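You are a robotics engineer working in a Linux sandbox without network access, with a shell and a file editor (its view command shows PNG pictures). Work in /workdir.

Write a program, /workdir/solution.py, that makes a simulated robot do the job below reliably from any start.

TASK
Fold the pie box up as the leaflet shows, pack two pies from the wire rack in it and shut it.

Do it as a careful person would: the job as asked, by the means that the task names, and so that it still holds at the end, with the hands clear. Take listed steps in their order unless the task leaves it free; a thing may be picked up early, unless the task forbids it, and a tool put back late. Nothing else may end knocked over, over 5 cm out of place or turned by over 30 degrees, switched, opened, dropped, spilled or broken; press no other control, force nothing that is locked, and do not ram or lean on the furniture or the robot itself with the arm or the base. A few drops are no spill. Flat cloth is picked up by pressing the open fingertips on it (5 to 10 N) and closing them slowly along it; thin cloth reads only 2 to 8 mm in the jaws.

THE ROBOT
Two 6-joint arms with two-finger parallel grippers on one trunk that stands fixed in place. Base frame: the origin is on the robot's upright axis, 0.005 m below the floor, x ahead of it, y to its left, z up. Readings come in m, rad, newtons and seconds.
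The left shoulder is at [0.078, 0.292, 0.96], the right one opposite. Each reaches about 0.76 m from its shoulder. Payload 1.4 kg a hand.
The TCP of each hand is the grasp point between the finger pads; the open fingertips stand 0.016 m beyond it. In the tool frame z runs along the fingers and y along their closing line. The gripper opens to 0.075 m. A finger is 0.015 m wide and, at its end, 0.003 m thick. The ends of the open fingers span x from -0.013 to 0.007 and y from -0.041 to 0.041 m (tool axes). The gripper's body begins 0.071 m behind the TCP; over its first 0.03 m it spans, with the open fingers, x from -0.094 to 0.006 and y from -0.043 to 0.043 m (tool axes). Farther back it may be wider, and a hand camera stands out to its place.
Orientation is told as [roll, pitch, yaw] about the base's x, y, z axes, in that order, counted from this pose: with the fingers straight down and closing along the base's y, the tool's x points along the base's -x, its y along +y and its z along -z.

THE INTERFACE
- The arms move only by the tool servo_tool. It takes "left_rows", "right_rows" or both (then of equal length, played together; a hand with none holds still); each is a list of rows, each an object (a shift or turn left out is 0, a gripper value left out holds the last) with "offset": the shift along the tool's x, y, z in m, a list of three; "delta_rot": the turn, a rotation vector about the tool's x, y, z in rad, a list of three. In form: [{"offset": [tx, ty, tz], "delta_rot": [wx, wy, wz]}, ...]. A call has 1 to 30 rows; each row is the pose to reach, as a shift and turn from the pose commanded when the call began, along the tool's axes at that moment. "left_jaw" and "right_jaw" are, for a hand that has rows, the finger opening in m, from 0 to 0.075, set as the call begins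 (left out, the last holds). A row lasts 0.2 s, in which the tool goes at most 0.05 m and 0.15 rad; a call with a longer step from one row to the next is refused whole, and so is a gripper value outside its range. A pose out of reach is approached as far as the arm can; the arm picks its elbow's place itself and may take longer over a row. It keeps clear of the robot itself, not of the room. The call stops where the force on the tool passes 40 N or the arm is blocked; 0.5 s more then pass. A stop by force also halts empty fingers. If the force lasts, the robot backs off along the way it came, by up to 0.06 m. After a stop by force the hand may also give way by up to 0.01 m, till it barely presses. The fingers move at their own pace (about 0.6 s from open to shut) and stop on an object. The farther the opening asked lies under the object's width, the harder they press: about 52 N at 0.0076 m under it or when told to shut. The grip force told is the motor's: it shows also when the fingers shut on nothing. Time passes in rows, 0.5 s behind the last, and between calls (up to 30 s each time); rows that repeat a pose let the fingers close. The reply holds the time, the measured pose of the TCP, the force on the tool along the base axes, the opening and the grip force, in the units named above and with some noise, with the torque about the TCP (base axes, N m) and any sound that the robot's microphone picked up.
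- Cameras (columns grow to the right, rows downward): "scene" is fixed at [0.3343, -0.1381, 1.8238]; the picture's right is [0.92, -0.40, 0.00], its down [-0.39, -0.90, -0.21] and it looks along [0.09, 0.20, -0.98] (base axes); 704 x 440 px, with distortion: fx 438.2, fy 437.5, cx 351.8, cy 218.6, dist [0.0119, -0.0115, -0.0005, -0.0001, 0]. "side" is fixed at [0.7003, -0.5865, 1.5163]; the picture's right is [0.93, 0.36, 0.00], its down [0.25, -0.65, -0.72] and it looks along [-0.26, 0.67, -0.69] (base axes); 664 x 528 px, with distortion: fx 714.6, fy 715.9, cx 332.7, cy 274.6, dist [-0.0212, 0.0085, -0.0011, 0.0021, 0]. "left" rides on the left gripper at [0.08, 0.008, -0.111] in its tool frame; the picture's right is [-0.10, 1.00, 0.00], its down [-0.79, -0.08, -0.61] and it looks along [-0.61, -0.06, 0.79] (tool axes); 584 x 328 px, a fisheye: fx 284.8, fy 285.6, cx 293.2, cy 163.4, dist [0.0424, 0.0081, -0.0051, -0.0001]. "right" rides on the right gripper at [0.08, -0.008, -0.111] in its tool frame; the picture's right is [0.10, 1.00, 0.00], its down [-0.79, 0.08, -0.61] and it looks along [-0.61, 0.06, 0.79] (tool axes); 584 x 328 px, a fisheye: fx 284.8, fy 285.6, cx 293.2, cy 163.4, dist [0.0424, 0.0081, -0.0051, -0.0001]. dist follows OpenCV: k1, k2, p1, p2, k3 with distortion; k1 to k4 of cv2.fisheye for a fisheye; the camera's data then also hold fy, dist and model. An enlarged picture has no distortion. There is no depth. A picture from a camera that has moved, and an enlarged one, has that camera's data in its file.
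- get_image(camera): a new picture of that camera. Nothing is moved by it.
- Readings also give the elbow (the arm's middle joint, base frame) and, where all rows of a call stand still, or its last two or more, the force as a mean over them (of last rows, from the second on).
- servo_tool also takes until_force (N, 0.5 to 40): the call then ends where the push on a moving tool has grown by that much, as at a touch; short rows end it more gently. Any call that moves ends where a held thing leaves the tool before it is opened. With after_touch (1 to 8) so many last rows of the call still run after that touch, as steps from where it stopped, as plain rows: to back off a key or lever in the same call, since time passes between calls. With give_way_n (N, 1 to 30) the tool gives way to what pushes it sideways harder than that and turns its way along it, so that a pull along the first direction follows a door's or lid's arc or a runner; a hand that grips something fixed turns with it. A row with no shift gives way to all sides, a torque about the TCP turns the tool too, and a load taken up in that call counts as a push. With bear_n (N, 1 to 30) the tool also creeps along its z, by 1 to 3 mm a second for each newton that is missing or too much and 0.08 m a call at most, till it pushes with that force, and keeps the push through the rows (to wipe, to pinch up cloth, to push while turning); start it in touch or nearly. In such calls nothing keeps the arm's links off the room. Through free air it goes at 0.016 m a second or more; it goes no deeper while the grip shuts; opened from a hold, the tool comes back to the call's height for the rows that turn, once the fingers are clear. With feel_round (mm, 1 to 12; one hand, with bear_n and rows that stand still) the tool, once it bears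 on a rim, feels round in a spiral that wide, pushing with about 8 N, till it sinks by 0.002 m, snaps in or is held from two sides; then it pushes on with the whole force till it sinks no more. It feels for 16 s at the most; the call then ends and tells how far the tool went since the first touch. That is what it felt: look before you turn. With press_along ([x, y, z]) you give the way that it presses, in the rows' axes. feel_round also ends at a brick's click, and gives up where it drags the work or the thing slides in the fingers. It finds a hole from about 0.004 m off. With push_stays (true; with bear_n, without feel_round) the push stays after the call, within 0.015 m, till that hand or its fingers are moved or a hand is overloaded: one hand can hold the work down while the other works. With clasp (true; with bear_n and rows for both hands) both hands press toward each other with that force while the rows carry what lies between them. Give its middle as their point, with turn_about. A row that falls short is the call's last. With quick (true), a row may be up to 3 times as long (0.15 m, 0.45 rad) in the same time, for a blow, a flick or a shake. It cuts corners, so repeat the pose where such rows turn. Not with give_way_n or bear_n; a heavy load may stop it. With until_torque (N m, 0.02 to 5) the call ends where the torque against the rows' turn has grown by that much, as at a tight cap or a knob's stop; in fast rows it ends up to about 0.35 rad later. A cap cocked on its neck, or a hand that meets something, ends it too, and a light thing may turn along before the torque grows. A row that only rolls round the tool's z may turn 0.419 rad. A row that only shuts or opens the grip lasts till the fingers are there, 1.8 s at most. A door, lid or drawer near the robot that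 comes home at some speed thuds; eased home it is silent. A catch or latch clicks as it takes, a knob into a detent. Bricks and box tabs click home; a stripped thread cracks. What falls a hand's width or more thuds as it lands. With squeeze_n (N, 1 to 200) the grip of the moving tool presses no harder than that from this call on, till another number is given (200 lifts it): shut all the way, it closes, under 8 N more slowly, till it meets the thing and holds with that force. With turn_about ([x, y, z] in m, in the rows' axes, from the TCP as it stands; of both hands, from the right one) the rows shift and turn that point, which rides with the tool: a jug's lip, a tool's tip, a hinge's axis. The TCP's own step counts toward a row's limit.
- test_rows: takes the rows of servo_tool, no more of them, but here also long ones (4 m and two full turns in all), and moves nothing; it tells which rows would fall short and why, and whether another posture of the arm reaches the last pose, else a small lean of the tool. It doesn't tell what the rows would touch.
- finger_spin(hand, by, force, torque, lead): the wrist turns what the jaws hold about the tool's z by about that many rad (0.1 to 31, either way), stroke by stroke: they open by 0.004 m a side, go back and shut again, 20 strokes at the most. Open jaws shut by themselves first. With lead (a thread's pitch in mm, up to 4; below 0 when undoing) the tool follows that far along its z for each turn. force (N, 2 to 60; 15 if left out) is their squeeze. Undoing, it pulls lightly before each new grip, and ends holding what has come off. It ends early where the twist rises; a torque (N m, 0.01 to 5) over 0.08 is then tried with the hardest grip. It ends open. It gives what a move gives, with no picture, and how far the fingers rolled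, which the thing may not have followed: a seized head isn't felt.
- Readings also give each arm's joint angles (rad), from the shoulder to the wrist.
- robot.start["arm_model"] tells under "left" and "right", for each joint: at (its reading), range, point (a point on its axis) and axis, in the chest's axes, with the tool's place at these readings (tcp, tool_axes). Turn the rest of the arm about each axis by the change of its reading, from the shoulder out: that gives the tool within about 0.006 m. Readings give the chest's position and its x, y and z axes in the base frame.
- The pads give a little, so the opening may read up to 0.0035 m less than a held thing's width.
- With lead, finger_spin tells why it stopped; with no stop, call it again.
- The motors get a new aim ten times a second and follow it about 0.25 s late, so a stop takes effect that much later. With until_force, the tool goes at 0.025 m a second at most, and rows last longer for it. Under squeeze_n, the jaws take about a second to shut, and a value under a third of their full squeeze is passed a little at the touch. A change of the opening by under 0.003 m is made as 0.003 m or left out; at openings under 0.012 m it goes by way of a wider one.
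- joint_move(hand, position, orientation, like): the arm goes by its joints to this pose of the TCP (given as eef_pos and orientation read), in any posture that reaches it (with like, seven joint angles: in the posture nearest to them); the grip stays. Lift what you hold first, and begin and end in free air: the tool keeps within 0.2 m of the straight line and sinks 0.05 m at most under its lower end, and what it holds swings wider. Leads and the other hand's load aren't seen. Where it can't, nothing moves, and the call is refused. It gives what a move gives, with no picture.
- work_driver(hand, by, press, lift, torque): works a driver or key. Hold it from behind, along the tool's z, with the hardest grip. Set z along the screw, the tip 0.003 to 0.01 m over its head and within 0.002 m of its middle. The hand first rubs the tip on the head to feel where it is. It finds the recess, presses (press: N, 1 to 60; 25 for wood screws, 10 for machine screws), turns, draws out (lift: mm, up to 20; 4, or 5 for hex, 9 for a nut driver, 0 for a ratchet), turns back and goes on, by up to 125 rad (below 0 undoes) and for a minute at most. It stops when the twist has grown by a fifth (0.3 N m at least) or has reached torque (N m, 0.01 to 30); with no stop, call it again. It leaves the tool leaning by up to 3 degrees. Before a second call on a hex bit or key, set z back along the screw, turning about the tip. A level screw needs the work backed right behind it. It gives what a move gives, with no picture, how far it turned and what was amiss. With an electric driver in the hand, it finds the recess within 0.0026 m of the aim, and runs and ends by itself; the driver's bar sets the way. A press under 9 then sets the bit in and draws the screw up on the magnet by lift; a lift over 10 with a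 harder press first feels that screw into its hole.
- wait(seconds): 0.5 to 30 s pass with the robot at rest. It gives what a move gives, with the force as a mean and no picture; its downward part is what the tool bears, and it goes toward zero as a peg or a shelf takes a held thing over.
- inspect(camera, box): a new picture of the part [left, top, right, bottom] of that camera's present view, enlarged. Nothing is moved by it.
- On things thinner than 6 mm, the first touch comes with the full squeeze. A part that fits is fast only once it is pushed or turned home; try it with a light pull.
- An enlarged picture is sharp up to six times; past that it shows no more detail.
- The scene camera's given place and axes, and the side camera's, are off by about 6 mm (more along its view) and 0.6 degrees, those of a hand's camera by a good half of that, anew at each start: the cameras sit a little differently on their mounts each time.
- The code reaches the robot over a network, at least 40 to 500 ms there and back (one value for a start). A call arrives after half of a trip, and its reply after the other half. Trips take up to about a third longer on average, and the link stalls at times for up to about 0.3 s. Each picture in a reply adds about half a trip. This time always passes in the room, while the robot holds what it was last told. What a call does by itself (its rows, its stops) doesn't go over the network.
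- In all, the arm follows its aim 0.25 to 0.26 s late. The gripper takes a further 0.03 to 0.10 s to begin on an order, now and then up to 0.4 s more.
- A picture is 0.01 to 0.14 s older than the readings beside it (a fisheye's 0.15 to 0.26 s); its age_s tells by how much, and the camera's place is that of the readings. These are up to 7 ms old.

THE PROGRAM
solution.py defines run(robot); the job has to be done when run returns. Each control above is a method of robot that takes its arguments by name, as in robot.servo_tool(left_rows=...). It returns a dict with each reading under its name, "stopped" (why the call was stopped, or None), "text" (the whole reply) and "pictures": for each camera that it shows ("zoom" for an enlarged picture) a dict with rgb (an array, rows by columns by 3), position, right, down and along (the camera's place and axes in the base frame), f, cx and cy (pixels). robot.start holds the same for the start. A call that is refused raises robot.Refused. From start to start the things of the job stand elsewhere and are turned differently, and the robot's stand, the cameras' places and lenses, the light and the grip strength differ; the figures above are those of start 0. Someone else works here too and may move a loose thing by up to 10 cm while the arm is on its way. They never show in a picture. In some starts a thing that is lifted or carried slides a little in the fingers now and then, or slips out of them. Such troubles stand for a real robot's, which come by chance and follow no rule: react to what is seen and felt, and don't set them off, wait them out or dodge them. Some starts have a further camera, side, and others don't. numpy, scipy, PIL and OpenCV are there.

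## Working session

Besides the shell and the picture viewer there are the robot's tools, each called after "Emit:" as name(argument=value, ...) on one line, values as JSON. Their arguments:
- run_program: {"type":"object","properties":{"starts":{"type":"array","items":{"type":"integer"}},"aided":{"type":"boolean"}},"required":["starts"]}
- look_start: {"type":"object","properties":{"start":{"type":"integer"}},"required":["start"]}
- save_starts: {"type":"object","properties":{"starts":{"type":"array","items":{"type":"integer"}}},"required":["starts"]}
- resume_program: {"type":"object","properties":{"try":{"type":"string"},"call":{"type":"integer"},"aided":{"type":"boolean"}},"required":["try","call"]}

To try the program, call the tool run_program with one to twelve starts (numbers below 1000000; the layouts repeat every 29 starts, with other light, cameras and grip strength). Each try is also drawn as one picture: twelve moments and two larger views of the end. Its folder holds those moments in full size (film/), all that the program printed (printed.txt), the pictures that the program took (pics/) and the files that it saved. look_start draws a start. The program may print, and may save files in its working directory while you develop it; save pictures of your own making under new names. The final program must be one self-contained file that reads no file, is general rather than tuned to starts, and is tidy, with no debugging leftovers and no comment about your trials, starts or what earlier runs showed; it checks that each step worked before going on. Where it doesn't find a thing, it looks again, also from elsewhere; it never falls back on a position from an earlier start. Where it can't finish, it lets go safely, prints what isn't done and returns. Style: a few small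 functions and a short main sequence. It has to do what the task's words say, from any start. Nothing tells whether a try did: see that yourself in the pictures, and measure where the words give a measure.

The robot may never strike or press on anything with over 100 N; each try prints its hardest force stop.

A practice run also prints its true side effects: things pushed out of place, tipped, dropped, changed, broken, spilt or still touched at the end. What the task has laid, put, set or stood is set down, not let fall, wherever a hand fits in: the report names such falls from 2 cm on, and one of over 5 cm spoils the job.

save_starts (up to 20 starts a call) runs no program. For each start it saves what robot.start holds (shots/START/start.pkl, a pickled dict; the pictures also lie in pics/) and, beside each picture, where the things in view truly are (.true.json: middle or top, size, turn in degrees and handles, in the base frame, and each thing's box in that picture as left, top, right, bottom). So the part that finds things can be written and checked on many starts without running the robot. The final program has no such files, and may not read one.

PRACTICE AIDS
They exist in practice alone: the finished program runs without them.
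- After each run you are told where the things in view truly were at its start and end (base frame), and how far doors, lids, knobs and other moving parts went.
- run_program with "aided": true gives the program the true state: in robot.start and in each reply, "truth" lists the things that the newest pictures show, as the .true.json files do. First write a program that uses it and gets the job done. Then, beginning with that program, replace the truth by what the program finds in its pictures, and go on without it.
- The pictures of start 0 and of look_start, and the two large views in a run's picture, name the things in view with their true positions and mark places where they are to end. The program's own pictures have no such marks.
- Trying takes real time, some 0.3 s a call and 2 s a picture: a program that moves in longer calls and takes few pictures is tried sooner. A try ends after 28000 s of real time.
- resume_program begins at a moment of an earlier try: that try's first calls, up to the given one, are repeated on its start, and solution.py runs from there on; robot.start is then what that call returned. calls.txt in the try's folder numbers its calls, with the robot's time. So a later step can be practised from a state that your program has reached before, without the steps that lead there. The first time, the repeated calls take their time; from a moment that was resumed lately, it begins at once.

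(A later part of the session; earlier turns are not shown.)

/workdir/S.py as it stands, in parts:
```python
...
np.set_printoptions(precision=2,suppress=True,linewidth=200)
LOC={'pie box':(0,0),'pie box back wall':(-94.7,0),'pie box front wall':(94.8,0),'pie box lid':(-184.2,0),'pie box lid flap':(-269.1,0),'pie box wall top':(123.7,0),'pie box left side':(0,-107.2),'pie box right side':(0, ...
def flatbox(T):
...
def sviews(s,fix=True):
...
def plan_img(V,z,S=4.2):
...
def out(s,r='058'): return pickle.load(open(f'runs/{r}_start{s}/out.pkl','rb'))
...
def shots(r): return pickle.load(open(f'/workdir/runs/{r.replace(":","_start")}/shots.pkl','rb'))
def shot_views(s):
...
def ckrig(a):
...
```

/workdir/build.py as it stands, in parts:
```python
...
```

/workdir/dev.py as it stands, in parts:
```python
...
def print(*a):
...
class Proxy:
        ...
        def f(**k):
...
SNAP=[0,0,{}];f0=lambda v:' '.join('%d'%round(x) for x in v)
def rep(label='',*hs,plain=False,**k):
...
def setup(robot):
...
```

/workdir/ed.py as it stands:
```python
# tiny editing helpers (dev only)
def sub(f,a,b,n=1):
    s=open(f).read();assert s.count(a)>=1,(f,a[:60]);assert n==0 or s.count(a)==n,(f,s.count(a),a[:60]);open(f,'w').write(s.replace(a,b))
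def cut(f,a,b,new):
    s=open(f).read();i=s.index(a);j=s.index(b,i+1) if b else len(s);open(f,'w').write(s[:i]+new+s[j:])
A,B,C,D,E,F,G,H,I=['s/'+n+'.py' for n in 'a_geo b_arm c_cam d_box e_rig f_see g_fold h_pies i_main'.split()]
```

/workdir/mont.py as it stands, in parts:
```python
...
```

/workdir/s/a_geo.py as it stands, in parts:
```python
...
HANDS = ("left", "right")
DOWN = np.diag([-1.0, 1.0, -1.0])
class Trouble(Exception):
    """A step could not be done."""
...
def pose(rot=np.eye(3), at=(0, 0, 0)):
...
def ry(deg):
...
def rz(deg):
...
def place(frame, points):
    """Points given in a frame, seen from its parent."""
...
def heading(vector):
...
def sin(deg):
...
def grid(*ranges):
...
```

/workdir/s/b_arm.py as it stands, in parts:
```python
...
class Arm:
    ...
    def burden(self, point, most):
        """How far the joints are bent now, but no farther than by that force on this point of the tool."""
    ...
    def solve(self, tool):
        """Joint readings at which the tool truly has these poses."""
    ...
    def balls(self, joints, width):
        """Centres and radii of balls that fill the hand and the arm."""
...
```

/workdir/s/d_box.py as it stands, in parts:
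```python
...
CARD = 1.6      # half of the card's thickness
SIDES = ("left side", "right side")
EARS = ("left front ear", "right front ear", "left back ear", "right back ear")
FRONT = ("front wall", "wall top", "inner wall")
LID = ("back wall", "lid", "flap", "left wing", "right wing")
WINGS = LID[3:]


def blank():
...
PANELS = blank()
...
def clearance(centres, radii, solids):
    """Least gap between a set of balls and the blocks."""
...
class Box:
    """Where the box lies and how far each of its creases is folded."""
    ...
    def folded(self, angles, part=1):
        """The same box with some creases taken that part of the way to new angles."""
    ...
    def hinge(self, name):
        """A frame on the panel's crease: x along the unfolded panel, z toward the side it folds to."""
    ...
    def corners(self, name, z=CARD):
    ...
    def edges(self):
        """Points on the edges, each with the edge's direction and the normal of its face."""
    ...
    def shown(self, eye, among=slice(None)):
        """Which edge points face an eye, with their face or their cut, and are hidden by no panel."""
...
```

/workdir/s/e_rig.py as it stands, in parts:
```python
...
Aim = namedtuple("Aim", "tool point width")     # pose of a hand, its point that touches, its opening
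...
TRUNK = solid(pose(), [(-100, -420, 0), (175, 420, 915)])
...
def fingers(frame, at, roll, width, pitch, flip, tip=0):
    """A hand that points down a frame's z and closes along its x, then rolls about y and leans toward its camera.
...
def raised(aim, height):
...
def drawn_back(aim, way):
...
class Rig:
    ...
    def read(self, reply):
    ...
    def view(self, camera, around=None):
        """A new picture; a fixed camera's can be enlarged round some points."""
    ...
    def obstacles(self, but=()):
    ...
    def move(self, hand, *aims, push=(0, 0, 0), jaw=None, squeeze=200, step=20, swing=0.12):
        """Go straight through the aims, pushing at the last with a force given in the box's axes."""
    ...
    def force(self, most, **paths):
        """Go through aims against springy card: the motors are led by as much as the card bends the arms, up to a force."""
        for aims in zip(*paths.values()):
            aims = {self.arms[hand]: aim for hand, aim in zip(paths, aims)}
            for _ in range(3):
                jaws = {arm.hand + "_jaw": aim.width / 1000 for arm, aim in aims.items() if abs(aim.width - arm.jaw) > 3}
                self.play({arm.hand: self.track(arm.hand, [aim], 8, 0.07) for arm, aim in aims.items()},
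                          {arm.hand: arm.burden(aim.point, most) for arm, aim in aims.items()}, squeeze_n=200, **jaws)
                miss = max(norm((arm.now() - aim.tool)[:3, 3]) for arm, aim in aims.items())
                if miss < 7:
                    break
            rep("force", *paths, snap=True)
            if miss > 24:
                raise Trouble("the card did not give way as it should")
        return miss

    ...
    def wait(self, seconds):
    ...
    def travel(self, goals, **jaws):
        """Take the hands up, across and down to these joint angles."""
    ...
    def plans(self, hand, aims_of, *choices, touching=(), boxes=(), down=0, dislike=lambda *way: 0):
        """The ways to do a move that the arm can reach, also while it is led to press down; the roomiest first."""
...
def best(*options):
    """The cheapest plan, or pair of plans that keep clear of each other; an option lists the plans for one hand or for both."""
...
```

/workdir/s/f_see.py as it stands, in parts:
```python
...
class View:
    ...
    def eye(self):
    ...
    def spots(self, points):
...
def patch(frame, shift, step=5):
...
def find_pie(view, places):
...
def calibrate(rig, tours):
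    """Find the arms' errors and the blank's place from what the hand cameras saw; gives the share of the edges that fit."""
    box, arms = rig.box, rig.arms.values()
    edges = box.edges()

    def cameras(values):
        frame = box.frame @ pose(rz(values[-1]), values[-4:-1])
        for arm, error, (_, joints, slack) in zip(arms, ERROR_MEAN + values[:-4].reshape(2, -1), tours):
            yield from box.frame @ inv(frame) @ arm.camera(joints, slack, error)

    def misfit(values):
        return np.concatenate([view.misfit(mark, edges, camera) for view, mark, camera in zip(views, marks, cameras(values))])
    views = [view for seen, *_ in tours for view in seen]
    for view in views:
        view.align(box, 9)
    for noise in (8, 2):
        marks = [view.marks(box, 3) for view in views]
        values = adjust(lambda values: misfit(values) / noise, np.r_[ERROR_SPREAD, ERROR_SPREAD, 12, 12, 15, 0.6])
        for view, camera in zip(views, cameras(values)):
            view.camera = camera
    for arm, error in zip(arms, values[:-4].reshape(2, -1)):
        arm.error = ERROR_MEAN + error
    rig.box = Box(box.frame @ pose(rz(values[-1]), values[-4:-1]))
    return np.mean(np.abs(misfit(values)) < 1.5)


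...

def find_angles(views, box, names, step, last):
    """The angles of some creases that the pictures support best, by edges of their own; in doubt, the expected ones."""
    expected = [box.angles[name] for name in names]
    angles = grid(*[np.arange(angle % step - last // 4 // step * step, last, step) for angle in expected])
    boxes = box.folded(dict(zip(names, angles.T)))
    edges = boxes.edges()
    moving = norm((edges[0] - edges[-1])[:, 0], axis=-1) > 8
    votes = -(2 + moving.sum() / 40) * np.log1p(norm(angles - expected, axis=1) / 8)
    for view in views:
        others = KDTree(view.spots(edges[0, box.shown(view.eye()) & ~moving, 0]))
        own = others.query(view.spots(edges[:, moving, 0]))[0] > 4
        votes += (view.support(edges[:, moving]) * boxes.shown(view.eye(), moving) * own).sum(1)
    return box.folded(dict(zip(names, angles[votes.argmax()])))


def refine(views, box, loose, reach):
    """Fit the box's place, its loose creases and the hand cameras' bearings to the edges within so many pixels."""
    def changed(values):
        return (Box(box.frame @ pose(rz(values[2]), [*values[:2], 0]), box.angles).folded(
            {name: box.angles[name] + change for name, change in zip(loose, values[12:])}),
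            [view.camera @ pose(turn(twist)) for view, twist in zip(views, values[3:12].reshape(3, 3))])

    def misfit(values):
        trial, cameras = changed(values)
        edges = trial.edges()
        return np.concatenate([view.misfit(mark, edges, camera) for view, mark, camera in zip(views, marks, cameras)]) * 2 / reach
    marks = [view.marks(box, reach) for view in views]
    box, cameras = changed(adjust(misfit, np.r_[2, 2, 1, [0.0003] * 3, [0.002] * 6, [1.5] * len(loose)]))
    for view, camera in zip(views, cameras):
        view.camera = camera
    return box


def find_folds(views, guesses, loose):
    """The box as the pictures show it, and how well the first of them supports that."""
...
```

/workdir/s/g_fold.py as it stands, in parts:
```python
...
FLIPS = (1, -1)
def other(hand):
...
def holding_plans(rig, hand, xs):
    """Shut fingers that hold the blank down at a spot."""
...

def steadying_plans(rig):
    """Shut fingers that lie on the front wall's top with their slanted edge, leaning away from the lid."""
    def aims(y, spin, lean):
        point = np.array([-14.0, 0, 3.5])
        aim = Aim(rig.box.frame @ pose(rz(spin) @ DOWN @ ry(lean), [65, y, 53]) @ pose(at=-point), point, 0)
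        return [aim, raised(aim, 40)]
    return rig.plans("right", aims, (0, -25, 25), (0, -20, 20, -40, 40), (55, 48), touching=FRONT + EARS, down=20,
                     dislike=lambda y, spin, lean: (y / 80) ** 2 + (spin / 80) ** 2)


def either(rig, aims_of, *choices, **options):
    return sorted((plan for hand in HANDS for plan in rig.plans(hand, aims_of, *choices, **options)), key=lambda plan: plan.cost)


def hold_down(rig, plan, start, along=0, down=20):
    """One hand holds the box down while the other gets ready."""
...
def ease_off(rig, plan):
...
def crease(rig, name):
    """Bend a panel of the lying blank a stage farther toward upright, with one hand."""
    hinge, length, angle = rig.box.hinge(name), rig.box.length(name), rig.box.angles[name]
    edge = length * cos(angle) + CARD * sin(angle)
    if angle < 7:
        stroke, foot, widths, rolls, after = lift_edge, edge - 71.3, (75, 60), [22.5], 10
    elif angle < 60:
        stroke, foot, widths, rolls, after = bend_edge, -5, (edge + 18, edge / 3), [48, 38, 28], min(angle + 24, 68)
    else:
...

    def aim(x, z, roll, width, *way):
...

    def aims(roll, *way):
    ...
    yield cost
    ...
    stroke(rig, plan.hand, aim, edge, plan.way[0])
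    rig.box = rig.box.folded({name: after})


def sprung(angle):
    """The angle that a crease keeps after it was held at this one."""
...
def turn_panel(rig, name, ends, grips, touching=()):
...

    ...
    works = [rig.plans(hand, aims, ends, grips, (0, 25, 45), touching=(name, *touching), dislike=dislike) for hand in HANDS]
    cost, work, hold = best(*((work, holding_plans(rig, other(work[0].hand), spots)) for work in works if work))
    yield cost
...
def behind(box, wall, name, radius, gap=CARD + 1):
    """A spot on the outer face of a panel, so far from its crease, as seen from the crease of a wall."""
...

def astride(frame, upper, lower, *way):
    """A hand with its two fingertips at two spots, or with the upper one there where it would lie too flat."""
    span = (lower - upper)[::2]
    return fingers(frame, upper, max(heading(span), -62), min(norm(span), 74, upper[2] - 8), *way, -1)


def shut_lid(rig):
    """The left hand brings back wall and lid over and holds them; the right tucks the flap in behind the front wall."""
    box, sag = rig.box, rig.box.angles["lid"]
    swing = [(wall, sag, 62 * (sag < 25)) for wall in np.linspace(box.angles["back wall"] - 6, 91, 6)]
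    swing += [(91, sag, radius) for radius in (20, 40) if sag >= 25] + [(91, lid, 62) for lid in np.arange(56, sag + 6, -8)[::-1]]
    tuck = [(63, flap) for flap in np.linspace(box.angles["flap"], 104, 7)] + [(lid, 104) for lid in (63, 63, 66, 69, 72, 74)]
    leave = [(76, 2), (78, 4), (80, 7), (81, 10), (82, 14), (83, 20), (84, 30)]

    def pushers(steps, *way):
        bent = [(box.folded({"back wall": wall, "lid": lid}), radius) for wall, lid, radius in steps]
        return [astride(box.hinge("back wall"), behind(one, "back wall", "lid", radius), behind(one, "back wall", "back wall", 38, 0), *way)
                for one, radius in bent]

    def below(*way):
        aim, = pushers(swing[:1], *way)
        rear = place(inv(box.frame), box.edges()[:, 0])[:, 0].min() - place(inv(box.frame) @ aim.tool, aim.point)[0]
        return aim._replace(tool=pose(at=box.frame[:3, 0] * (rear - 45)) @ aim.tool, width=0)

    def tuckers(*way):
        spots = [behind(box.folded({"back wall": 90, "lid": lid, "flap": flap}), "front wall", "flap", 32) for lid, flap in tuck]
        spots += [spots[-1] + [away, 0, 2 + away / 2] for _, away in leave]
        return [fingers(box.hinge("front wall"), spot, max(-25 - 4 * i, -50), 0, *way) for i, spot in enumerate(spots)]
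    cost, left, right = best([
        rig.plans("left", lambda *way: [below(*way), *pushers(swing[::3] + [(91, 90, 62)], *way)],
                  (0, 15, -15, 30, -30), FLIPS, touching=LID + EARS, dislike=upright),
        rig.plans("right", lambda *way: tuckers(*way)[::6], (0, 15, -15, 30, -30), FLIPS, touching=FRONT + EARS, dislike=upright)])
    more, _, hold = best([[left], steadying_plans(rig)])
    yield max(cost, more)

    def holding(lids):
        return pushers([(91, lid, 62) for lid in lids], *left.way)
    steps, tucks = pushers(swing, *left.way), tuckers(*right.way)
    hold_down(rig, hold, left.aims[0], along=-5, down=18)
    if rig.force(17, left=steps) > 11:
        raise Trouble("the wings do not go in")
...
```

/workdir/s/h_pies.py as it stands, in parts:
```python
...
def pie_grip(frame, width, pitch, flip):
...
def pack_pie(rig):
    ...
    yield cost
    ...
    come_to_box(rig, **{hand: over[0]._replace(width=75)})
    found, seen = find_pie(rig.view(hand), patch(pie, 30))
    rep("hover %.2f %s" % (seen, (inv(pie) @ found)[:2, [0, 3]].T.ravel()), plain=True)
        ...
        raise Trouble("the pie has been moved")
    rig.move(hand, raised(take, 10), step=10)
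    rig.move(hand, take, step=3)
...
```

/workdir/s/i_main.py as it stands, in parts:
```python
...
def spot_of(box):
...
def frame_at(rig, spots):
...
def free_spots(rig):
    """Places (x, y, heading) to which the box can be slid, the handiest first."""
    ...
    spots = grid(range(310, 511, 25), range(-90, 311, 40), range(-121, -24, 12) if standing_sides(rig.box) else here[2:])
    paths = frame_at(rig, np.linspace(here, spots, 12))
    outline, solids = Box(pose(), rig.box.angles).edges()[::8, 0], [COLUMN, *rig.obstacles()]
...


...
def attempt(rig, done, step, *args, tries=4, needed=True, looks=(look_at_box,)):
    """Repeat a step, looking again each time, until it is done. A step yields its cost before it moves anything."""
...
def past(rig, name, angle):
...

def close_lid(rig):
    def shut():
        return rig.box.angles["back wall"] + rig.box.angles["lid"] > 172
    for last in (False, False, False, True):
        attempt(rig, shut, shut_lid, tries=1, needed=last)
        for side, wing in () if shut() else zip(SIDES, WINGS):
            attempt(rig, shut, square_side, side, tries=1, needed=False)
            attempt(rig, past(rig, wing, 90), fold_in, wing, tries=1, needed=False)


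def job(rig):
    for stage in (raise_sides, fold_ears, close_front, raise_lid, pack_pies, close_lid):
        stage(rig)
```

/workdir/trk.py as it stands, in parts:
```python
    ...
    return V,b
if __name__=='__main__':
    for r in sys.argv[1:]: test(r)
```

View /workdir/v/a.jpg

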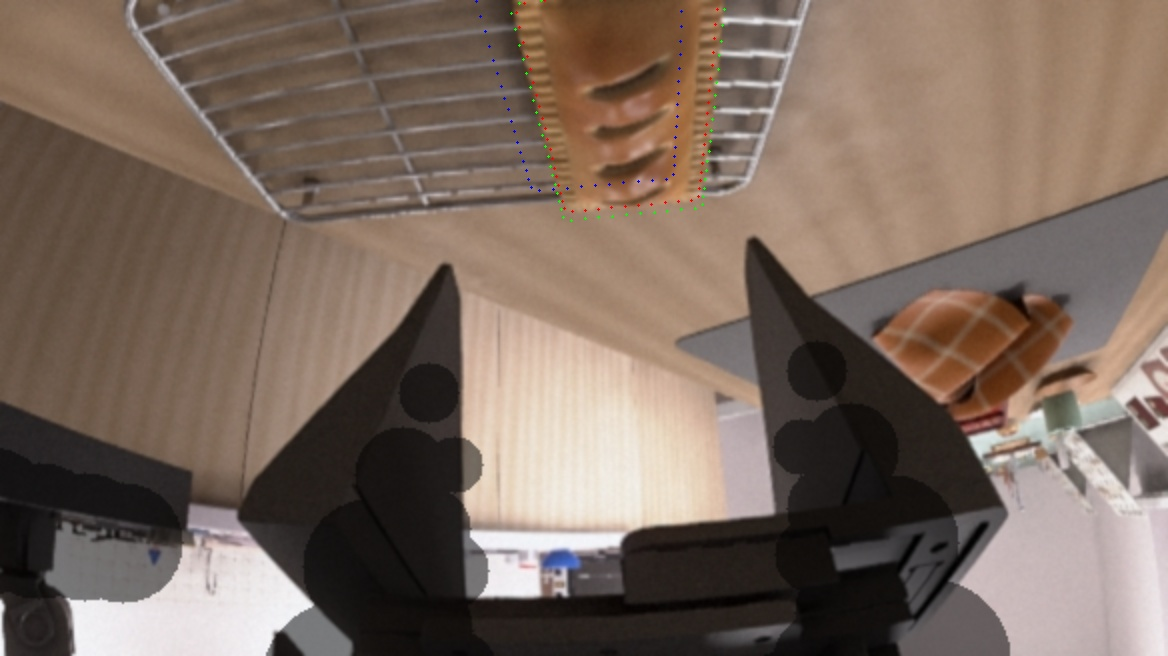

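```bash
cd /workdir && cp -r s old/s_071 && python3 - <<'E'
from ed import *
cut(H,'''    found, seen = find_pie(rig.view(hand), patch(pie, 30))''','''    rig.move(hand, raised(take, 10), step=10)''','''    found, seen = find_pie(rig.view(hand), patch(pie, 30) + [0, 0, 5])
    askew, across, along = (inv(pie) @ found)[[0, 0, 1], [1, 3, 3]]
    rep("hover %.2f %.2f %.0f %.0f" % (seen, askew, across, along), plain=True)
    if seen < 0.45 or abs(askew) > 0.25 or max(abs(across), abs(along)) > 24:
        raise Trouble("the pie has been moved")
    take = pie_grip(pie @ pose(at=[across, 0, 0]), 75, *plan.way[1:])
''')
sub(H,'''    paths = frame_at(rig, np.linspace(here, spots, 12))''','''    spots = spots[norm((spots - here) * [1, 1, 3], axis=1) > 16]
    paths = frame_at(rig, np.linspace(here, spots, 12))''')
cut(G,'def steadying_plans','def either','''def steadying_plans(rig, hand):
    """Shut fingers that lie on the front wall's top with their slanted edge, leaning away from the lid."""
    def aims(y, spin, lean):
        point = np.array([-14.0, 0, 3.5])
        aim = Aim(rig.box.frame @ pose(rz(spin) @ DOWN @ ry(lean), [65, y, 53]) @ pose(at=-point), point, 0)
        return [aim, raised(aim, 40)]
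    return rig.plans(hand, aims, (0, -25, 25), (0, -20, 20, -40, 40), (55, 48), touching=FRONT + EARS, down=20,
                     dislike=lambda y, spin, lean: (y / 80) ** 2 + (spin / 80) ** 2)


''')
sub(G,'''    cost, work, hold = best(*((work, holding_plans(rig, other(work[0].hand), spots)) for work in works if work))''',
'''    cost, work, hold = best(*((work, steadying_plans(rig, other(hand)) if rig.packed else holding_plans(rig, other(hand), spots))
                              for hand, work in zip(HANDS, works) if work))''')
s=open(G).read();s=s[:s.index('def astride')]+'''def astride(frame, upper, lower, *way):
    """A hand with its two fingertips at two spots, or with the upper one there where it would lie too flat."""
    span = (lower - upper)[::2]
    roll = max(heading(span), -62)
    return fingers(frame, upper, roll, min(norm(span), 74, (upper[2] - 15) / max(-sin(roll), 0.1)), *way, -1)


def shut_lid(rig):
    """The left hand brings back wall and lid over and backs them; the right spans the lid's end and tucks the flap in."""
    box, sag = rig.box, rig.box.angles["lid"]
    swing = [(wall, sag, 62 * (sag < 25)) for wall in np.linspace(box.angles["back wall"] - 6, 91, 6)]
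    swing += [(91, sag, radius) for radius in (20, 40) if sag >= 25] + [(91, lid, 62) for lid in np.arange(56, sag + 6, -8)[::-1]]
    tuck = [*np.linspace((50, box.angles["flap"]), (62, 112), 8), (62, 112), *((lid, 112) for lid in (65, 68, 71, 73, 75))]

    def pushers(*way):
        bent = [(box.folded({"back wall": wall, "lid": lid}), radius) for wall, lid, radius in swing]
        aims = [astride(box.hinge("back wall"), behind(one, "back wall", "lid", radius), behind(one, "back wall", "back wall", 38, 0), *way)
                for one, radius in bent]
        rear = place(inv(box.frame), box.edges()[:, 0])[:, 0].min() - place(inv(box.frame) @ aims[0].tool, aims[0].point)[0]
        return [aims[0]._replace(tool=pose(at=box.frame[:3, 0] * (rear - 45)) @ aims[0].tool, width=0), *aims]

    def tuckers(*way):
        def spot(name, radius, lid, flap=90):
            return behind(box.folded({"back wall": 90, "lid": lid, "flap": flap}), "front wall", name, radius)
        return ([astride(box.hinge("front wall"), spot("lid", 128 - flap / 3, lid), spot("flap", 23, lid, flap), *way) for lid, flap in tuck]
                + [fingers(box.hinge("front wall"), spot("lid", 91, lid), roll, 70, *way, -1)
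                   for lid, roll in ((76, -10), (80, -4), (84, 0), (88, 3), (92, 5))])
    cost, left, right = best([
        rig.plans("left", lambda *way: pushers(*way)[:2] + pushers(*way)[:1:-3], range(-45, 46, 15), FLIPS, touching=LID + EARS, dislike=upright),
        rig.plans("right", lambda *way: tuckers(*way)[::6], range(-30, 46, 15), FLIPS, touching=FRONT + EARS + LID, down=8, dislike=upright)])
    more, _, hold = best([[left], steadying_plans(rig, "right")])
    yield max(cost, more)
    (below, *steps), tucks = pushers(*left.way), tuckers(*right.way)
    hold_down(rig, hold, below, along=-5, down=18)
    rig.box = rig.seen = box.folded({"back wall": sprung(91), "lid": max(sag, sprung(70))})
    if rig.force(17, left=steps) > 11:
        raise Trouble("the wings do not go in")
    ease_off(rig, hold)
    rig.move("right", drawn_back(raised(hold.aims[0], 15), 70))
    rep("released", "left", snap=True)
    rig.box = box.folded({"back wall": 90, "lid": 50})
    rig.travel({"right": rig.arms["right"].solve(drawn_back(tucks[0], 25).tool)}, right=tucks[0].width)
    rig.force(8, left=steps[-1:] * len(tucks), right=tucks)
    rig.wait(15)
    rep("pressed", "right", snap=True)
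    rig.box = box.folded(dict.fromkeys(LID, 89))
    rig.move("right", tucks[-1], raised(tucks[-1], 30), step=5)
    rig.move("left", drawn_back(steps[-1], 30), step=5)
    rep("up", "left", snap=True)


'''
open(G,'w').write(s)
sub(E,'''        """Go through aims against springy card: the motors are led by as much as the card bends the arms, up to a force."""
''','''        """Go through aims against springy card: an arm that it bends aside is led by as much, up to a force."""
''')
sub(E,'''{arm.hand: arm.burden(aim.point, most) for arm, aim in aims.items()}''','''{arm.hand: arm.burden(aim.point, most) for arm, aim in aims.items()}''')
cut(H,'def close_lid','def job','''def close_lid(rig):
    def shut():
        return rig.box.angles["back wall"] + rig.box.angles["lid"] > 172
    for count in range(5):
        attempt(rig, shut, shut_lid, tries=1, needed=count == 4)
        if shut():
            return
        for name in SIDES * (count > 0):
            attempt(rig, shut, square_side, name, tries=1, needed=False)
        for name in WINGS * (count == 2):
            attempt(rig, past(rig, name, 90), fold_in, name, tries=1, needed=False)
        attempt(rig, past(rig, "flap", 35), fold_flap, needed=False)


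''')
E
grep -n "def cut" -A6 ed.py; sed -n '/hover/,/rig.carrying = True/p' s/h_pies.py
```

```text
4:def cut(f,a,b,new):
5-    s=open(f).read();i=s.index(a);j=s.index(b,i+1) if b else len(s);open(f,'w').write(s[:i]+new+s[j:])
6-A,B,C,D,E,F,G,H,I=['s/'+n+'.py' for n in 'a_geo b_arm c_cam d_box e_rig f_see g_fold h_pies i_main'.split()]
    rep("hover %.2f %.2f %.0f %.0f" % (seen, askew, across, along), plain=True)
    if seen < 0.45 or abs(askew) > 0.25 or max(abs(across), abs(along)) > 24:
        raise Trouble("the pie has been moved")
    take = pie_grip(pie @ pose(at=[across, 0, 0]), 75, *plan.way[1:])
    rig.move(hand, raised(take, 10), step=10)
    rig.move(hand, take, step=3)
    rig.grip(hand, 0, squeeze=4)
    rig.wait(1.5)
    rep("pie %.1f" % rig.reply[hand + "_grasp_force"], hand, snap=True)
    rig.carrying = TrueTraceback (most recent call last):
  File "<stdin>", line 9, in <module>
  File "/workdir/ed.py", line 3, in sub
    s=open(f).read();assert s.count(a)>=1,(f,a[:60]);assert n==0 or s.count(a)==n,(f,s.count(a),a[:60]);open(f,'w').write(s.replace(a,b))
                            ^^^^^^^^^^^^^
AssertionError: ('s/h_pies.py', '    paths = frame_at(rig, np.linspace(here, spots, 12))')
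```

```bash
cd /workdir && python3 - <<'E'
from ed import *
sub(I,'''    paths = frame_at(rig, np.linspace(here, spots, 12))''','''    spots = spots[norm((spots - here) * [1, 1, 3], axis=1) > 16]
    paths = frame_at(rig, np.linspace(here, spots, 12))''')
cut(G,'def steadying_plans','def either','''def steadying_plans(rig, hand):
    """Shut fingers that lie on the front wall's top with their slanted edge, leaning away from the lid."""
    def aims(y, spin, lean):
        point = np.array([-14.0, 0, 3.5])
        aim = Aim(rig.box.frame @ pose(rz(spin) @ DOWN @ ry(lean), [65, y, 53]) @ pose(at=-point), point, 0)
        return [aim, raised(aim, 40)]
    return rig.plans(hand, aims, (0, -25, 25), (0, -20, 20, -40, 40), (55, 48), touching=FRONT + EARS, down=20,
                     dislike=lambda y, spin, lean: (y / 80) ** 2 + (spin / 80) ** 2)


''')
sub(G,'''    cost, work, hold = best(*((work, holding_plans(rig, other(work[0].hand), spots)) for work in works if work))''',
'''    cost, work, hold = best(*((work, steadying_plans(rig, other(hand)) if rig.packed else holding_plans(rig, other(hand), spots))
                              for hand, work in zip(HANDS, works) if work))''')
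s=open(G).read();s=s[:s.index('def astride')]+'''def astride(frame, upper, lower, *way):
    """A hand with its two fingertips at two spots, or with the upper one there where it would lie too flat."""
    span = (lower - upper)[::2]
    roll = max(heading(span), -62)
    return fingers(frame, upper, roll, min(norm(span), 74, (upper[2] - 10) / max(-sin(roll), 0.1)), *way, -1)


def shut_lid(rig):
    """The left hand brings back wall and lid over and backs them; the right spans the lid's end and tucks the flap in."""
    box, sag = rig.box, rig.box.angles["lid"]
    swing = [(wall, sag, 62 * (sag < 25)) for wall in np.linspace(box.angles["back wall"] - 6, 91, 6)]
    swing += [(91, sag, radius) for radius in (20, 40) if sag >= 25] + [(91, lid, 62) for lid in np.arange(56, min(sag + 6, 55), -8)[::-1]]
    tuck = [*np.linspace((50, box.angles["flap"]), (62, 112), 8), (62, 112), *((lid, 112) for lid in (65, 68, 71, 73, 75))]

    def pushers(*way):
        bent = [(box.folded({"back wall": wall, "lid": lid}), radius) for wall, lid, radius in swing]
        aims = [astride(box.hinge("back wall"), behind(one, "back wall", "lid", radius), behind(one, "back wall", "back wall", 38, 0), *way)
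                for one, radius in bent]
        rear = place(inv(box.frame), box.edges()[:, 0])[:, 0].min() - place(inv(box.frame) @ aims[0].tool, aims[0].point)[0]
        return [aims[0]._replace(tool=pose(at=box.frame[:3, 0] * (rear - 45)) @ aims[0].tool, width=0), *aims]

    def tuckers(*way):
        def spot(name, radius, lid, flap=90):
            return behind(box.folded({"back wall": 90, "lid": lid, "flap": flap}), "front wall", name, radius)
        return ([astride(box.hinge("front wall"), spot("lid", 128 - flap / 3, lid), spot("flap", 23, lid, flap), *way) for lid, flap in tuck]
                + [fingers(box.hinge("front wall"), spot("lid", 91, lid), roll, 70, *way, -1)
                   for lid, roll in ((76, -10), (80, -4), (84, 0), (88, 3), (92, 5))])
    cost, left, right = best([
        rig.plans("left", lambda *way: pushers(*way)[:2] + pushers(*way)[2:][::-3][::-1], range(-45, 46, 15), FLIPS, touching=LID + EARS, dislike=upright),
        rig.plans("right", lambda *way: tuckers(*way)[::6], range(-30, 46, 15), FLIPS, touching=FRONT + EARS + LID, down=8, dislike=upright)])
    more, _, hold = best([[left], steadying_plans(rig, "right")])
    yield max(cost, more)
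    (below, *steps), tucks = pushers(*left.way), tuckers(*right.way)
    hold_down(rig, hold, below, along=-5, down=18)
    rig.box = rig.seen = box.folded({"back wall": sprung(91), "lid": max(sag, sprung(70))})
    if rig.force(17, left=steps) > 11:
        raise Trouble("the wings do not go in")
    ease_off(rig, hold)
    rig.move("right", drawn_back(raised(hold.aims[0], 15), 70))
    rep("released %s" % (right.way,), "left", snap=True)
    rig.box = box.folded({"back wall": 90, "lid": 50})
    rig.travel({"right": rig.arms["right"].solve(drawn_back(tucks[0], 25).tool)}, right=tucks[0].width)
    rig.force(8, left=steps[-1:] * len(tucks), right=tucks)
    rig.wait(15)
    rep("pressed", "right", snap=True)
    rig.box = box.folded(dict.fromkeys(LID, 89))
    rig.move("right", tucks[-1], raised(tucks[-1], 30), step=5)
    rig.move("left", drawn_back(steps[-1], 30), step=5)
    rep("up", "left", snap=True)


'''
open(G,'w').write(s)
cut(I,'def close_lid','def job','''def close_lid(rig):
    def shut():
        return rig.box.angles["back wall"] + rig.box.angles["lid"] > 172
    for count in range(5):
        attempt(rig, shut, shut_lid, tries=1, needed=count == 4)
        if shut():
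            return
        for name in SIDES * (count > 0):
            attempt(rig, shut, square_side, name, tries=1, needed=False)
        for name in WINGS * (count == 2):
            attempt(rig, past(rig, name, 90), fold_in, name, tries=1, needed=False)
        attempt(rig, past(rig, "flap", 35), fold_flap, needed=False)


''')
E
cat > x.py <<'E'
import S
from S import *
import warnings;warnings.simplefilter('ignore')
for a in ('071:55:1125','071:12:877','071:31:1000'):
    rig=ckrig(a);print(a,spot_of(rig.box),len(free_spots(rig)))
    B=S.best
    def bb(*o):
        print('   ',[[(p.way,round(p.cost,1)) for p in l[:2]] for l in o[0]],end='');r=B(*o);print(' -> %.1f'%r[0],[p.way for p in r[1:]]);return r
    S.best=bb
    for sp in [spot_of(rig.box),*free_spots(rig)[:20:5]]:
        t=copy(rig);t.box=Box(frame_at(rig,sp),rig.box.angles);print(sp,end='')
        try: next(shut_lid(t))
        except Trouble as e: print(e)
    S.best=B
E
python3 x.py | sed 's/np.float64//g; s/[()]//g'
```

```text
071:55:1125 [415.51  68.81 -73.71] 221
[415.51  68.81 -73.71]    [[], [45, -1, 0.6]]out of reach
[385 110 -85]    [[], []]out of reach
[360 150 -85]    [[], []]out of reach
[385  70 -73]    [[], [45, -1, 0.6]]out of reach
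[360 110 -97]    [[], []]out of reach
071:12:877 [488.94  71.52 -73.8 ] 399
[488.94  71.52 -73.8 ]    [[0, 1, 0.1, 15, 1, 0.2], [30, -1, 0.3, 45, -1, 0.6]] -> 1.4 [0, 1, 30, -1]
    [[0, 1, 0.1], [0, 0, 48, 0.1, -25, 0, 48, 0.1]] -> 0.3 [0, 1, 0, 0, 48]
[385 150 -85]    [[15, 1, 0.4, 30, 1, 0.4], [30, -1, 0.6, 45, -1, 0.8]] -> 1.9 [15, 1, 30, -1]
    [[15, 1, 0.4], [0, 20, 48, 0.1, 0, 20, 55, 0.1]] -> 0.5 [15, 1, 0, 20, 55]
[385 150 -73]    [[0, 1, 0.5], [30, -1, 0.3, 45, -1, 0.6]] -> 1.7 [0, 1, 30, -1]
    [[0, 1, 0.5], [-25, 20, 48, 0.2, 0, 0, 48, 0.2]] -> 0.7 [0, 1, -25, 20, 48]
[410 190 -85]    [[30, 1, 0.4, 45, 1, 0.9], [45, -1, 0.9]] -> 2.2 [30, 1, 45, -1]
    [[30, 1, 0.4], [0, 20, 48, 0.1, 0, 20, 55, 0.1]] -> 0.5 [30, 1, 0, 20, 48]
[410 110 -97]    [[30, 1, 0.4, 45, 1, 0.8], [30, -1, 0.4, 45, -1, 0.6]] -> 1.8 [30, 1, 30, -1]
    [[30, 1, 0.4], [0, 20, 48, 0.2, 25, 20, 48, 0.2]] -> 0.7 [30, 1, 0, 20, 48]
071:31:1000 [456.03 147.16 -48.66] 321
[456.03 147.16 -48.66]    [[-30, 1, 1.2], [45, -1, 0.6]] -> 2.6 [-30, 1, 45, -1]
    [[-30, 1, 1.2], [-25, -20, 55, 0.5, -25, -20, 48, 0.5]] -> 1.7 [-30, 1, -25, -20, 55]
[385 190 -85]    [[30, 1, 0.4, 45, 1, 1.4], [45, -1, 0.8]] -> 2.2 [30, 1, 45, -1]
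    [[30, 1, 0.4], [0, 20, 48, 0.2, 25, 20, 48, 0.3]] -> 0.7 [30, 1, 0, 20, 48]
[435 150 -85]    [[30, 1, 0.5, 45, 1, 0.7], [45, -1, 0.6]] -> 2.0 [30, 1, 45, -1]
    [[30, 1, 0.5], [0, 20, 48, 0.1, 0, 20, 55, 0.1]] -> 0.6 [30, 1, 0, 20, 55]
[385 190 -61]    [[], [45, -1, 0.6]]out of reach
[410 190 -97]    [[45, 1, 5.1], []]out of reach
```

```bash
cd /workdir && python3 - <<'E'
from ed import *
cut(G,'    def tuckers','    more, _, hold','''    def tuckers(*way):
        def spot(name, radius, lid, flap=90):
            return behind(box.folded({"back wall": 90, "lid": lid, "flap": flap}), "front wall", name, radius)
        wall = box.hinge("front wall")
        return ([fingers(wall, spot("flap", 23, lid, flap), min(-32, 30 - lid), 30, *way, 1) for lid, flap in tuck]
                + [fingers(wall, spot("lid", 106, lid), -25, 70 if lid > 75 else 34, *way, -1) for lid in (75, 76, 80, 84, 88, 92)])
    leans = range(-45, 46, 15)
    cost, left, right = best([
        rig.plans("left", pushers, leans, FLIPS, touching=LID + EARS, dislike=upright),
        rig.plans("right", tuckers, leans, FLIPS, touching=FRONT + EARS + LID, down=8, dislike=upright)])
''')
E
cat >> x.py <<'E'
rig=ckrig('071:55:1125');a=rig.arms['left'];print(a.error[6:12],a.limits)
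P=rig.plans
def pl(hand,f,*c,**k):
    a=rig.arms[hand]
    for way in ((0,1),(15,1),(30,1),(-15,1),(30,-1)):
        j=a.solve(np.array([x.tool for x in f(*way)]));l=np.minimum(j-a.limits[0],a.limits[1]-j);print(hand,way,l.min(1),l.argmin(1),clearance(*a.balls(j,0),[TRUNK]).min(),clearance(*a.balls(j,0),rig.obstacles()).min())
    raise SystemExit
rig.plans=pl;next(shut_lid(rig))
E
python3 x.py | sed 's/np.float64//g; s/[()]//g'
```

```text
071:55:1125 [415.51  68.81 -73.71] 221
[415.51  68.81 -73.71]    [[], [15, -1, 0.1, 0, -1, 0.1]]out of reach
[385 110 -85]    [[], [0, -1, 0.0, 15, -1, 0.1]]out of reach
[360 150 -85]    [[], [0, -1, 0.0, 15, -1, 0.1]]out of reach
[385  70 -73]    [[], [0, -1, 0.0, 15, -1, 0.1]]out of reach
[360 110 -97]    [[], [0, -1, 0.0, -15, -1, 0.1]]out of reach
071:12:877 [488.94  71.52 -73.8 ] 399
[488.94  71.52 -73.8 ]    [[0, 1, 0.1, 15, 1, 0.2], [15, -1, 0.1, 30, -1, 0.3]] -> 0.5 [0, 1, 15, -1]
    [[0, 1, 0.1], [0, 0, 48, 0.1, -25, 0, 48, 0.1]] -> 0.3 [0, 1, 0, 0, 48]
[385 150 -85]    [[15, 1, 0.4, 30, 1, 0.4], [0, -1, 0.0, 15, -1, 0.1]] -> 0.6 [15, 1, 0, -1]
    [[15, 1, 0.4], [0, 20, 48, 0.1, 0, 20, 55, 0.1]] -> 0.5 [15, 1, 0, 20, 55]
[385 150 -73]    [[0, 1, 0.5], [15, -1, 0.1, 30, -1, 0.3]] -> 0.8 [0, 1, 15, -1]
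    [[0, 1, 0.5], [-25, 20, 48, 0.2, 0, 0, 48, 0.2]] -> 0.7 [0, 1, -25, 20, 48]
[410 190 -85]    [[30, 1, 0.4, 45, 1, 0.9], [15, -1, 0.1, 30, -1, 0.3]] -> 0.7 [30, 1, 15, -1]
    [[30, 1, 0.4], [0, 20, 48, 0.1, 0, 20, 55, 0.1]] -> 0.5 [30, 1, 0, 20, 48]
[410 110 -97]    [[30, 1, 0.4, 45, 1, 0.8], [0, -1, 0.0, 15, -1, 0.1]] -> 0.6 [30, 1, 0, -1]
    [[30, 1, 0.4], [0, 20, 48, 0.2, 25, 20, 48, 0.2]] -> 0.7 [30, 1, 0, 20, 48]
071:31:1000 [456.03 147.16 -48.66] 321
[456.03 147.16 -48.66]    [[-30, 1, 1.2], [45, -1, 0.6, 30, -1, 0.7]] -> 2.0 [-30, 1, 45, -1]
    [[-30, 1, 1.2], [-25, -20, 55, 0.5, -25, -20, 48, 0.5]] -> 1.7 [-30, 1, -25, -20, 55]
[385 190 -85]    [[30, 1, 0.4, 45, 1, 1.4], [15, -1, 0.1, 0, -1, 0.1]] -> 0.7 [30, 1, 15, -1]
    [[30, 1, 0.4], [0, 20, 48, 0.2, 25, 20, 48, 0.3]] -> 0.7 [30, 1, 0, 20, 48]
[435 150 -85]    [[30, 1, 0.5, 45, 1, 0.7], [15, -1, 0.1, 30, -1, 0.3]] -> 0.8 [30, 1, 15, -1]
    [[30, 1, 0.5], [0, 20, 48, 0.1, 0, 20, 55, 0.1]] -> 0.6 [30, 1, 0, 20, 55]
[385 190 -61]    [[], [30, -1, 0.3, 15, -1, 0.6]]out of reach
[410 190 -97]    [[45, 1, 5.1], [0, -1, 0.0, 15, -1, 0.1]] -> 5.3 [45, 1, 0, -1]
    [[45, 1, 5.1], [0, 40, 48, 0.4, -25, 40, 48, 0.4]] -> 5.5 [45, 1, 0, 40, 48]
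[ 0.   -0.   -0.    0.03  0.04 -0.01] [[-2.58 -1.54  0.03 -1.54  0.03 -2.06]
 [ 3.02  2.06  3.05  1.54  3.11  2.06]]
left 0, 1 [0.4  0.41 0.41 0.41 0.41 0.43 0.45 0.46 0.47 0.48 0.49 0.57 0.69 0.81] [3 4 4 4 4 4 4 4 4 4 4 4 4 4] 27.741121395883717 -58.22545321946939
left 15, 1 [0.45 0.42 0.43 0.45 0.5  0.53 0.53 0.54 0.54 0.55 0.56 0.59 0.64 0.7 ] [4 4 4 4 4 2 2 2 2 2 2 2 2 2] -5.4111388760326555 -31.928749971575115
left 30, 1 [0.34 0.34 0.32 0.29 0.28 0.28 0.3  0.31 0.32 0.31 0.29 0.37 0.41 0.47] [4 2 2 2 2 2 2 2 2 3 3 2 2 2] -27.60733393173524 -10.555216065586137
left -15, 1 [0.09 0.48 0.47 0.45 0.43 0.41 0.39 0.39 0.39 0.39 0.39 0.46 0.57 0.69] [3 4 4 4 4 4 4 4 4 4 4 4 4 4] 54.928512031165724 -72.66051316524096
left 30, -1 [-0.03 -0.27 -0.29 -0.33 -0.4  -0.5  -0.61 -0.64 -0.68 -0.72 -0.76 -0.88 -1.03 -1.  ] [3 5 5 5 5 5 5 5 5 5 5 5 5 5] 60.02469750092234 -95.76843751939549
```

```bash
cd /workdir && cat > x.py <<'E'
import S
from S import *
import warnings;warnings.simplefilter('ignore')
rig=ckrig('071:55:1125')
im,P=plan_img(sviews(26),735,2.2)
def poly(p,c): cv2.polylines(im,[P(p)],True,c,1)
for n in PANELS: poly(rig.box.corners(n),(0,0,255))
poly(place(rig.leaflet,[(0,-215,0),(0,215,0),(80,215,0),(80,-215,0)]),(255,0,0));poly(np.array([(175,-420,0),(175,420,0)]),(255,0,0))
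poly(place(rig.brink,[(0,-615,0),(0,615,0)]),(255,255,0))
for s in free_spots(rig): cv2.circle(im,P(s),2,(0,255,0),-1)
def pl(hand,f,*c,**k):
    a=rig.arms[hand];j=a.solve(f(15,1)[0].tool)
    for c,r in zip(*a.balls(j,0)): cv2.circle(im,P(c),int(r/2.2),(0,255,255),1)
    cv2.imwrite('v/a.jpg',im);raise SystemExit
rig.plans=pl;next(shut_lid(rig))
E
python3 x.py
```

```text
(no output)
```

View /workdir/v/a.jpg

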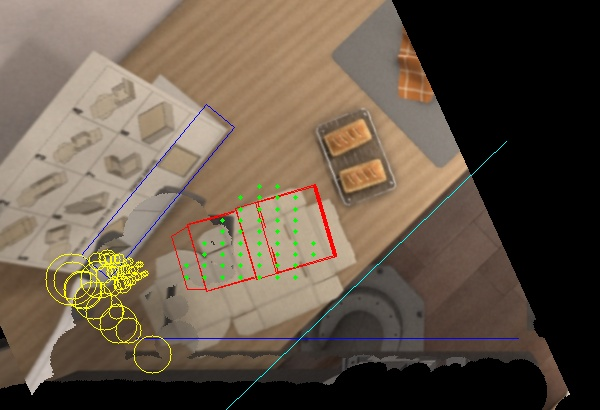

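```bash
cd /workdir && python3 - <<'E'
from ed import *
cut(G,'def astride','    def tuckers','''def lid_pushers(box, *way):
    """One finger lifts the lid's end and bends the lid over; the other comes to lie behind the back wall."""
    hinge, sag, aims = box.hinge("back wall"), box.angles["lid"], []
    swing = list(zip(np.linspace(box.angles["back wall"] - 6, 91, 7), [sag] * 7, np.multiply([115, 115, 107, 92, 74, 62, 62], sag < 25)))
    swing += [(91, sag, radius) for radius in (20, 40) if sag >= 25] + [(91, lid, 62) for lid in np.arange(56, min(sag + 6, 55), -8)[::-1]]
    for wall, lid, radius in swing:
        bent = box.folded({"back wall": wall, "lid": lid})
        upper = behind(bent, "back wall", "lid", radius)
        span = (behind(bent, "back wall", "back wall", 38, 0) - upper)[::2]
        aims.append(fingers(hinge, upper, max(heading(span), -25 - 0.55 * wall, -62), min(norm(span), np.clip(2 * wall - 90, 0, 74)), *way, -1))
    overhang = place(inv(hinge), box.edges()[:, 0])[:, 0].max() - place(inv(hinge) @ aims[0].tool, aims[0].point)[0]
    return [aims[0]._replace(tool=pose(at=hinge[:3, 0] * (overhang + 22)) @ aims[0].tool), *aims]


def flap_tuckers(box, *way):
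    """One finger bends the flap in behind the front wall; the other takes the lid down."""
    def spot(name, radius, lid, flap=90):
        return behind(box.folded({"back wall": 90, "lid": lid, "flap": flap}), "front wall", name, radius)
    hinge = box.hinge("front wall")
    tuck = [*np.linspace((50, box.angles["flap"]), (62, 112), 8), *product((62, 65, 68, 71, 73, 75), [112])]
    return ([fingers(hinge, spot("flap", 23, lid, flap), min(-32, 30 - lid), 30, *way, 1) for lid, flap in tuck]
            + [fingers(hinge, spot("lid", 106, lid), -25, 70 if lid > 75 else 34, *way, -1) for lid in (75, 76, 80, 84, 88, 92)])


def shut_lid(rig):
    """The left hand brings the lid over while the right holds the box, then backs it while the right tucks it in."""
    box = rig.box
    def tuckers''')
cut(G,'    box = rig.box\n    def tuckers','    hold_down(rig, hold, below','''    box, leans = rig.box, range(-45, 46, 15)
    cost, left, right = best([
        rig.plans("left", lambda *way: lid_pushers(box, *way), leans, FLIPS, touching=LID + EARS, dislike=upright),
        rig.plans("right", lambda *way: flap_tuckers(box, *way), leans, FLIPS, touching=FRONT + EARS + LID, down=8, dislike=upright)])
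    more, _, hold = best([[left], steadying_plans(rig, "right")])
    yield max(cost, more)
    (below, *steps), tucks = left.aims, right.aims
''')
E
cat > x.py <<'E'
import S
from S import *
import warnings;warnings.simplefilter('ignore')
for a in ('071:55:1125','071:12:877'):
    rig=ckrig(a);rig.box.angles['flap']=56;print(a,spot_of(rig.box),len(free_spots(rig)))
    B=S.best
    def bb(*o):
        print('   ',[[(p.way,round(p.cost,1)) for p in l[:1]] for l in o[0]],end='');r=B(*o);print(' -> %.1f'%r[0],end='');return r
    S.best=bb
    for sp in [spot_of(rig.box),*free_spots(rig)[:40:5]]:
        t=copy(rig);t.box=Box(frame_at(rig,sp),rig.box.angles);print(sp,end='');t0=time.time()
        try: next(shut_lid(t));print(' t%.1f'%(time.time()-t0))
        except Trouble as e: print(e)
    S.best=B
E
python3 x.py | sed 's/np.float64//g; s/[()]//g'; grep -n "def tuckers" s/g_fold.py
```

```text
071:55:1125 [415.51  68.81 -73.71] 233
[415.51  68.81 -73.71]    [[15, 1, 1.0], [0, -1, 0.1]] -> 1.3    [[15, 1, 1.0], [0, 0, 48, 0.0]] -> 1.1 t0.3
[385 110 -85]    [[], [0, -1, 0.0]]out of reach
[360 150 -85]    [[], [0, -1, 0.0]]out of reach
[385 110 -97]    [[], [0, -1, 0.0]]out of reach
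[385  70 -97]    [[45, 1, 7.6], [0, -1, 0.0]] -> 7.9    [[45, 1, 7.6], [0, 20, 48, 0.1]] -> 7.9 t0.3
[410  70 -97]    [[], [0, -1, 0.0]]out of reach
[385 150 -61]    [[], [15, -1, 0.1]]out of reach
[360  70 -97]    [[45, 1, 2.3], [0, -1, 0.0]] -> 2.5    [[45, 1, 2.3], [25, 20, 48, 0.2]] -> 2.6 t0.4
[385 190 -61]    [[], [30, -1, 0.3]]out of reach
071:12:877 [488.94  71.52 -73.8 ] 399
[488.94  71.52 -73.8 ]    [[0, 1, 0.0], [15, -1, 0.1]] -> 0.3    [[0, 1, 0.0], [0, 0, 48, 0.1]] -> 0.2 t0.3
[385 150 -85]    [[0, 1, 0.0], [0, -1, 0.0]] -> 0.2    [[0, 1, 0.0], [0, 20, 48, 0.1]] -> 0.2 t0.3
[385 150 -73]    [[-15, 1, 0.1], [15, -1, 0.1]] -> 0.4    [[-15, 1, 0.1], [-25, 20, 48, 0.2]] -> 0.3 t0.3
[410 190 -85]    [[15, 1, 0.1], [15, -1, 0.1]] -> 0.3    [[15, 1, 0.1], [0, 20, 48, 0.1]] -> 0.2 t0.3
[410 110 -97]    [[15, 1, 0.1], [0, -1, 0.0]] -> 0.3    [[15, 1, 0.1], [0, 20, 48, 0.2]] -> 0.4 t0.4
[360 110 -85]    [[0, 1, 0.0], [0, -1, 0.0]] -> 0.2    [[0, 1, 0.0], [0, 20, 48, 0.1]] -> 0.2 t0.3
[385 190 -97]    [[15, 1, 0.1], [0, -1, 0.0]] -> 0.3    [[15, 1, 0.1], [0, 40, 48, 0.3]] -> 0.4 t0.3
[360 190 -85]    [[0, 1, 0.1], [0, -1, 0.0]] -> 0.3    [[0, 1, 0.1], [0, 20, 48, 0.1]] -> 0.3 t0.3
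[360 150 -97]    [[15, 1, 0.1], [0, -1, 0.0]] -> 0.3    [[15, 1, 0.1], [0, 40, 48, 0.3]] -> 0.4 t0.3
```

```bash
cd /workdir && python3 - <<'E'
from ed import *
sub(D,'''WINGS = LID[3:]
''','''WINGS = LID[3:]
SLOTS = grid([59.5, 63.5], np.r_[-62:-26:5, 27:63:5], [CARD])       # points on the rims of the slots for the tabs
''')
sub(F,'''others = KDTree(view.spots(edges[0, box.shown(view.eye()) & ~moving, 0]))''','''others = KDTree(view.spots(np.r_[edges[0, box.shown(view.eye()) & ~moving, 0], place(box.frame, SLOTS)]))''')
E
cat > votes.py <<'E'
import S,inspect
from S import *
from multiprocessing import Pool
import warnings;warnings.simplefilter('ignore')
src=open('s/f_see.py').read();src=src[src.index('def find_angles'):src.index('def refine')]
src=src.replace("    for view in views:","    prior=votes.copy()\n    for view in views:").replace("    return box.folded(","    REC.append((names,angles,votes-prior,expected,moving.sum()))\n    return box.folded(")
exec(src,vars(S))
def test(r):
    last=None;out=[]
    for i,s in enumerate(shots(r)):
        T,A=s['true'];g=Box(**s['guess']);prev=last;last=Box(T,A)
        if s['tilt']>5 or A['back wall']>40: break
        if min(A['left side'],A['right side'])<50 and i%2: continue
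        V=shot_views(s);V=[V[0]]+V[-2:]
        locked=A['wall top']>85 and A['inner wall']>80 and A['front wall']>85
        if locked: g=g.folded(dict.fromkeys(FRONT+SIDES+EARS,90))
        S.REC=[]
        b,q=S.find_folds(V,[g]+([Box(g.frame,prev.angles)] if prev else []),LID if locked else list(PANELS)[1:])
        out.append(dict(r=r,i=i,true=A,guess=g.angles,prev=prev and prev.angles,rec=S.REC,found=b.angles,q=q))
    pickle.dump(out,open(f'v/votes_{r}.pkl','wb'))
if __name__=='__main__': Pool(2).map(test,sys.argv[1:],1)
E
(nohup python3 votes.py 071:60 068:12 068:31 071:31 071:12 071:34 071:42 071:53 071:55 071:64 068:34 068:42 068:53 068:55 > x.out 2>&1 &)
cat > t.py <<'E'
def main(robot):
    rig=setup(robot);SNAP[0]=6;close_lid(rig)
E
python3 build.py 071:12:877 071:31:1000 071:55:1043
```

```text
071:12:877 1876.1 ['877 1876.1 s wait\n']
071:31:1000 2432.9 ['1000 2432.9 s wait\n']
071:55:1043 2304.6 ['1043 2304.6 s wait\n']
```

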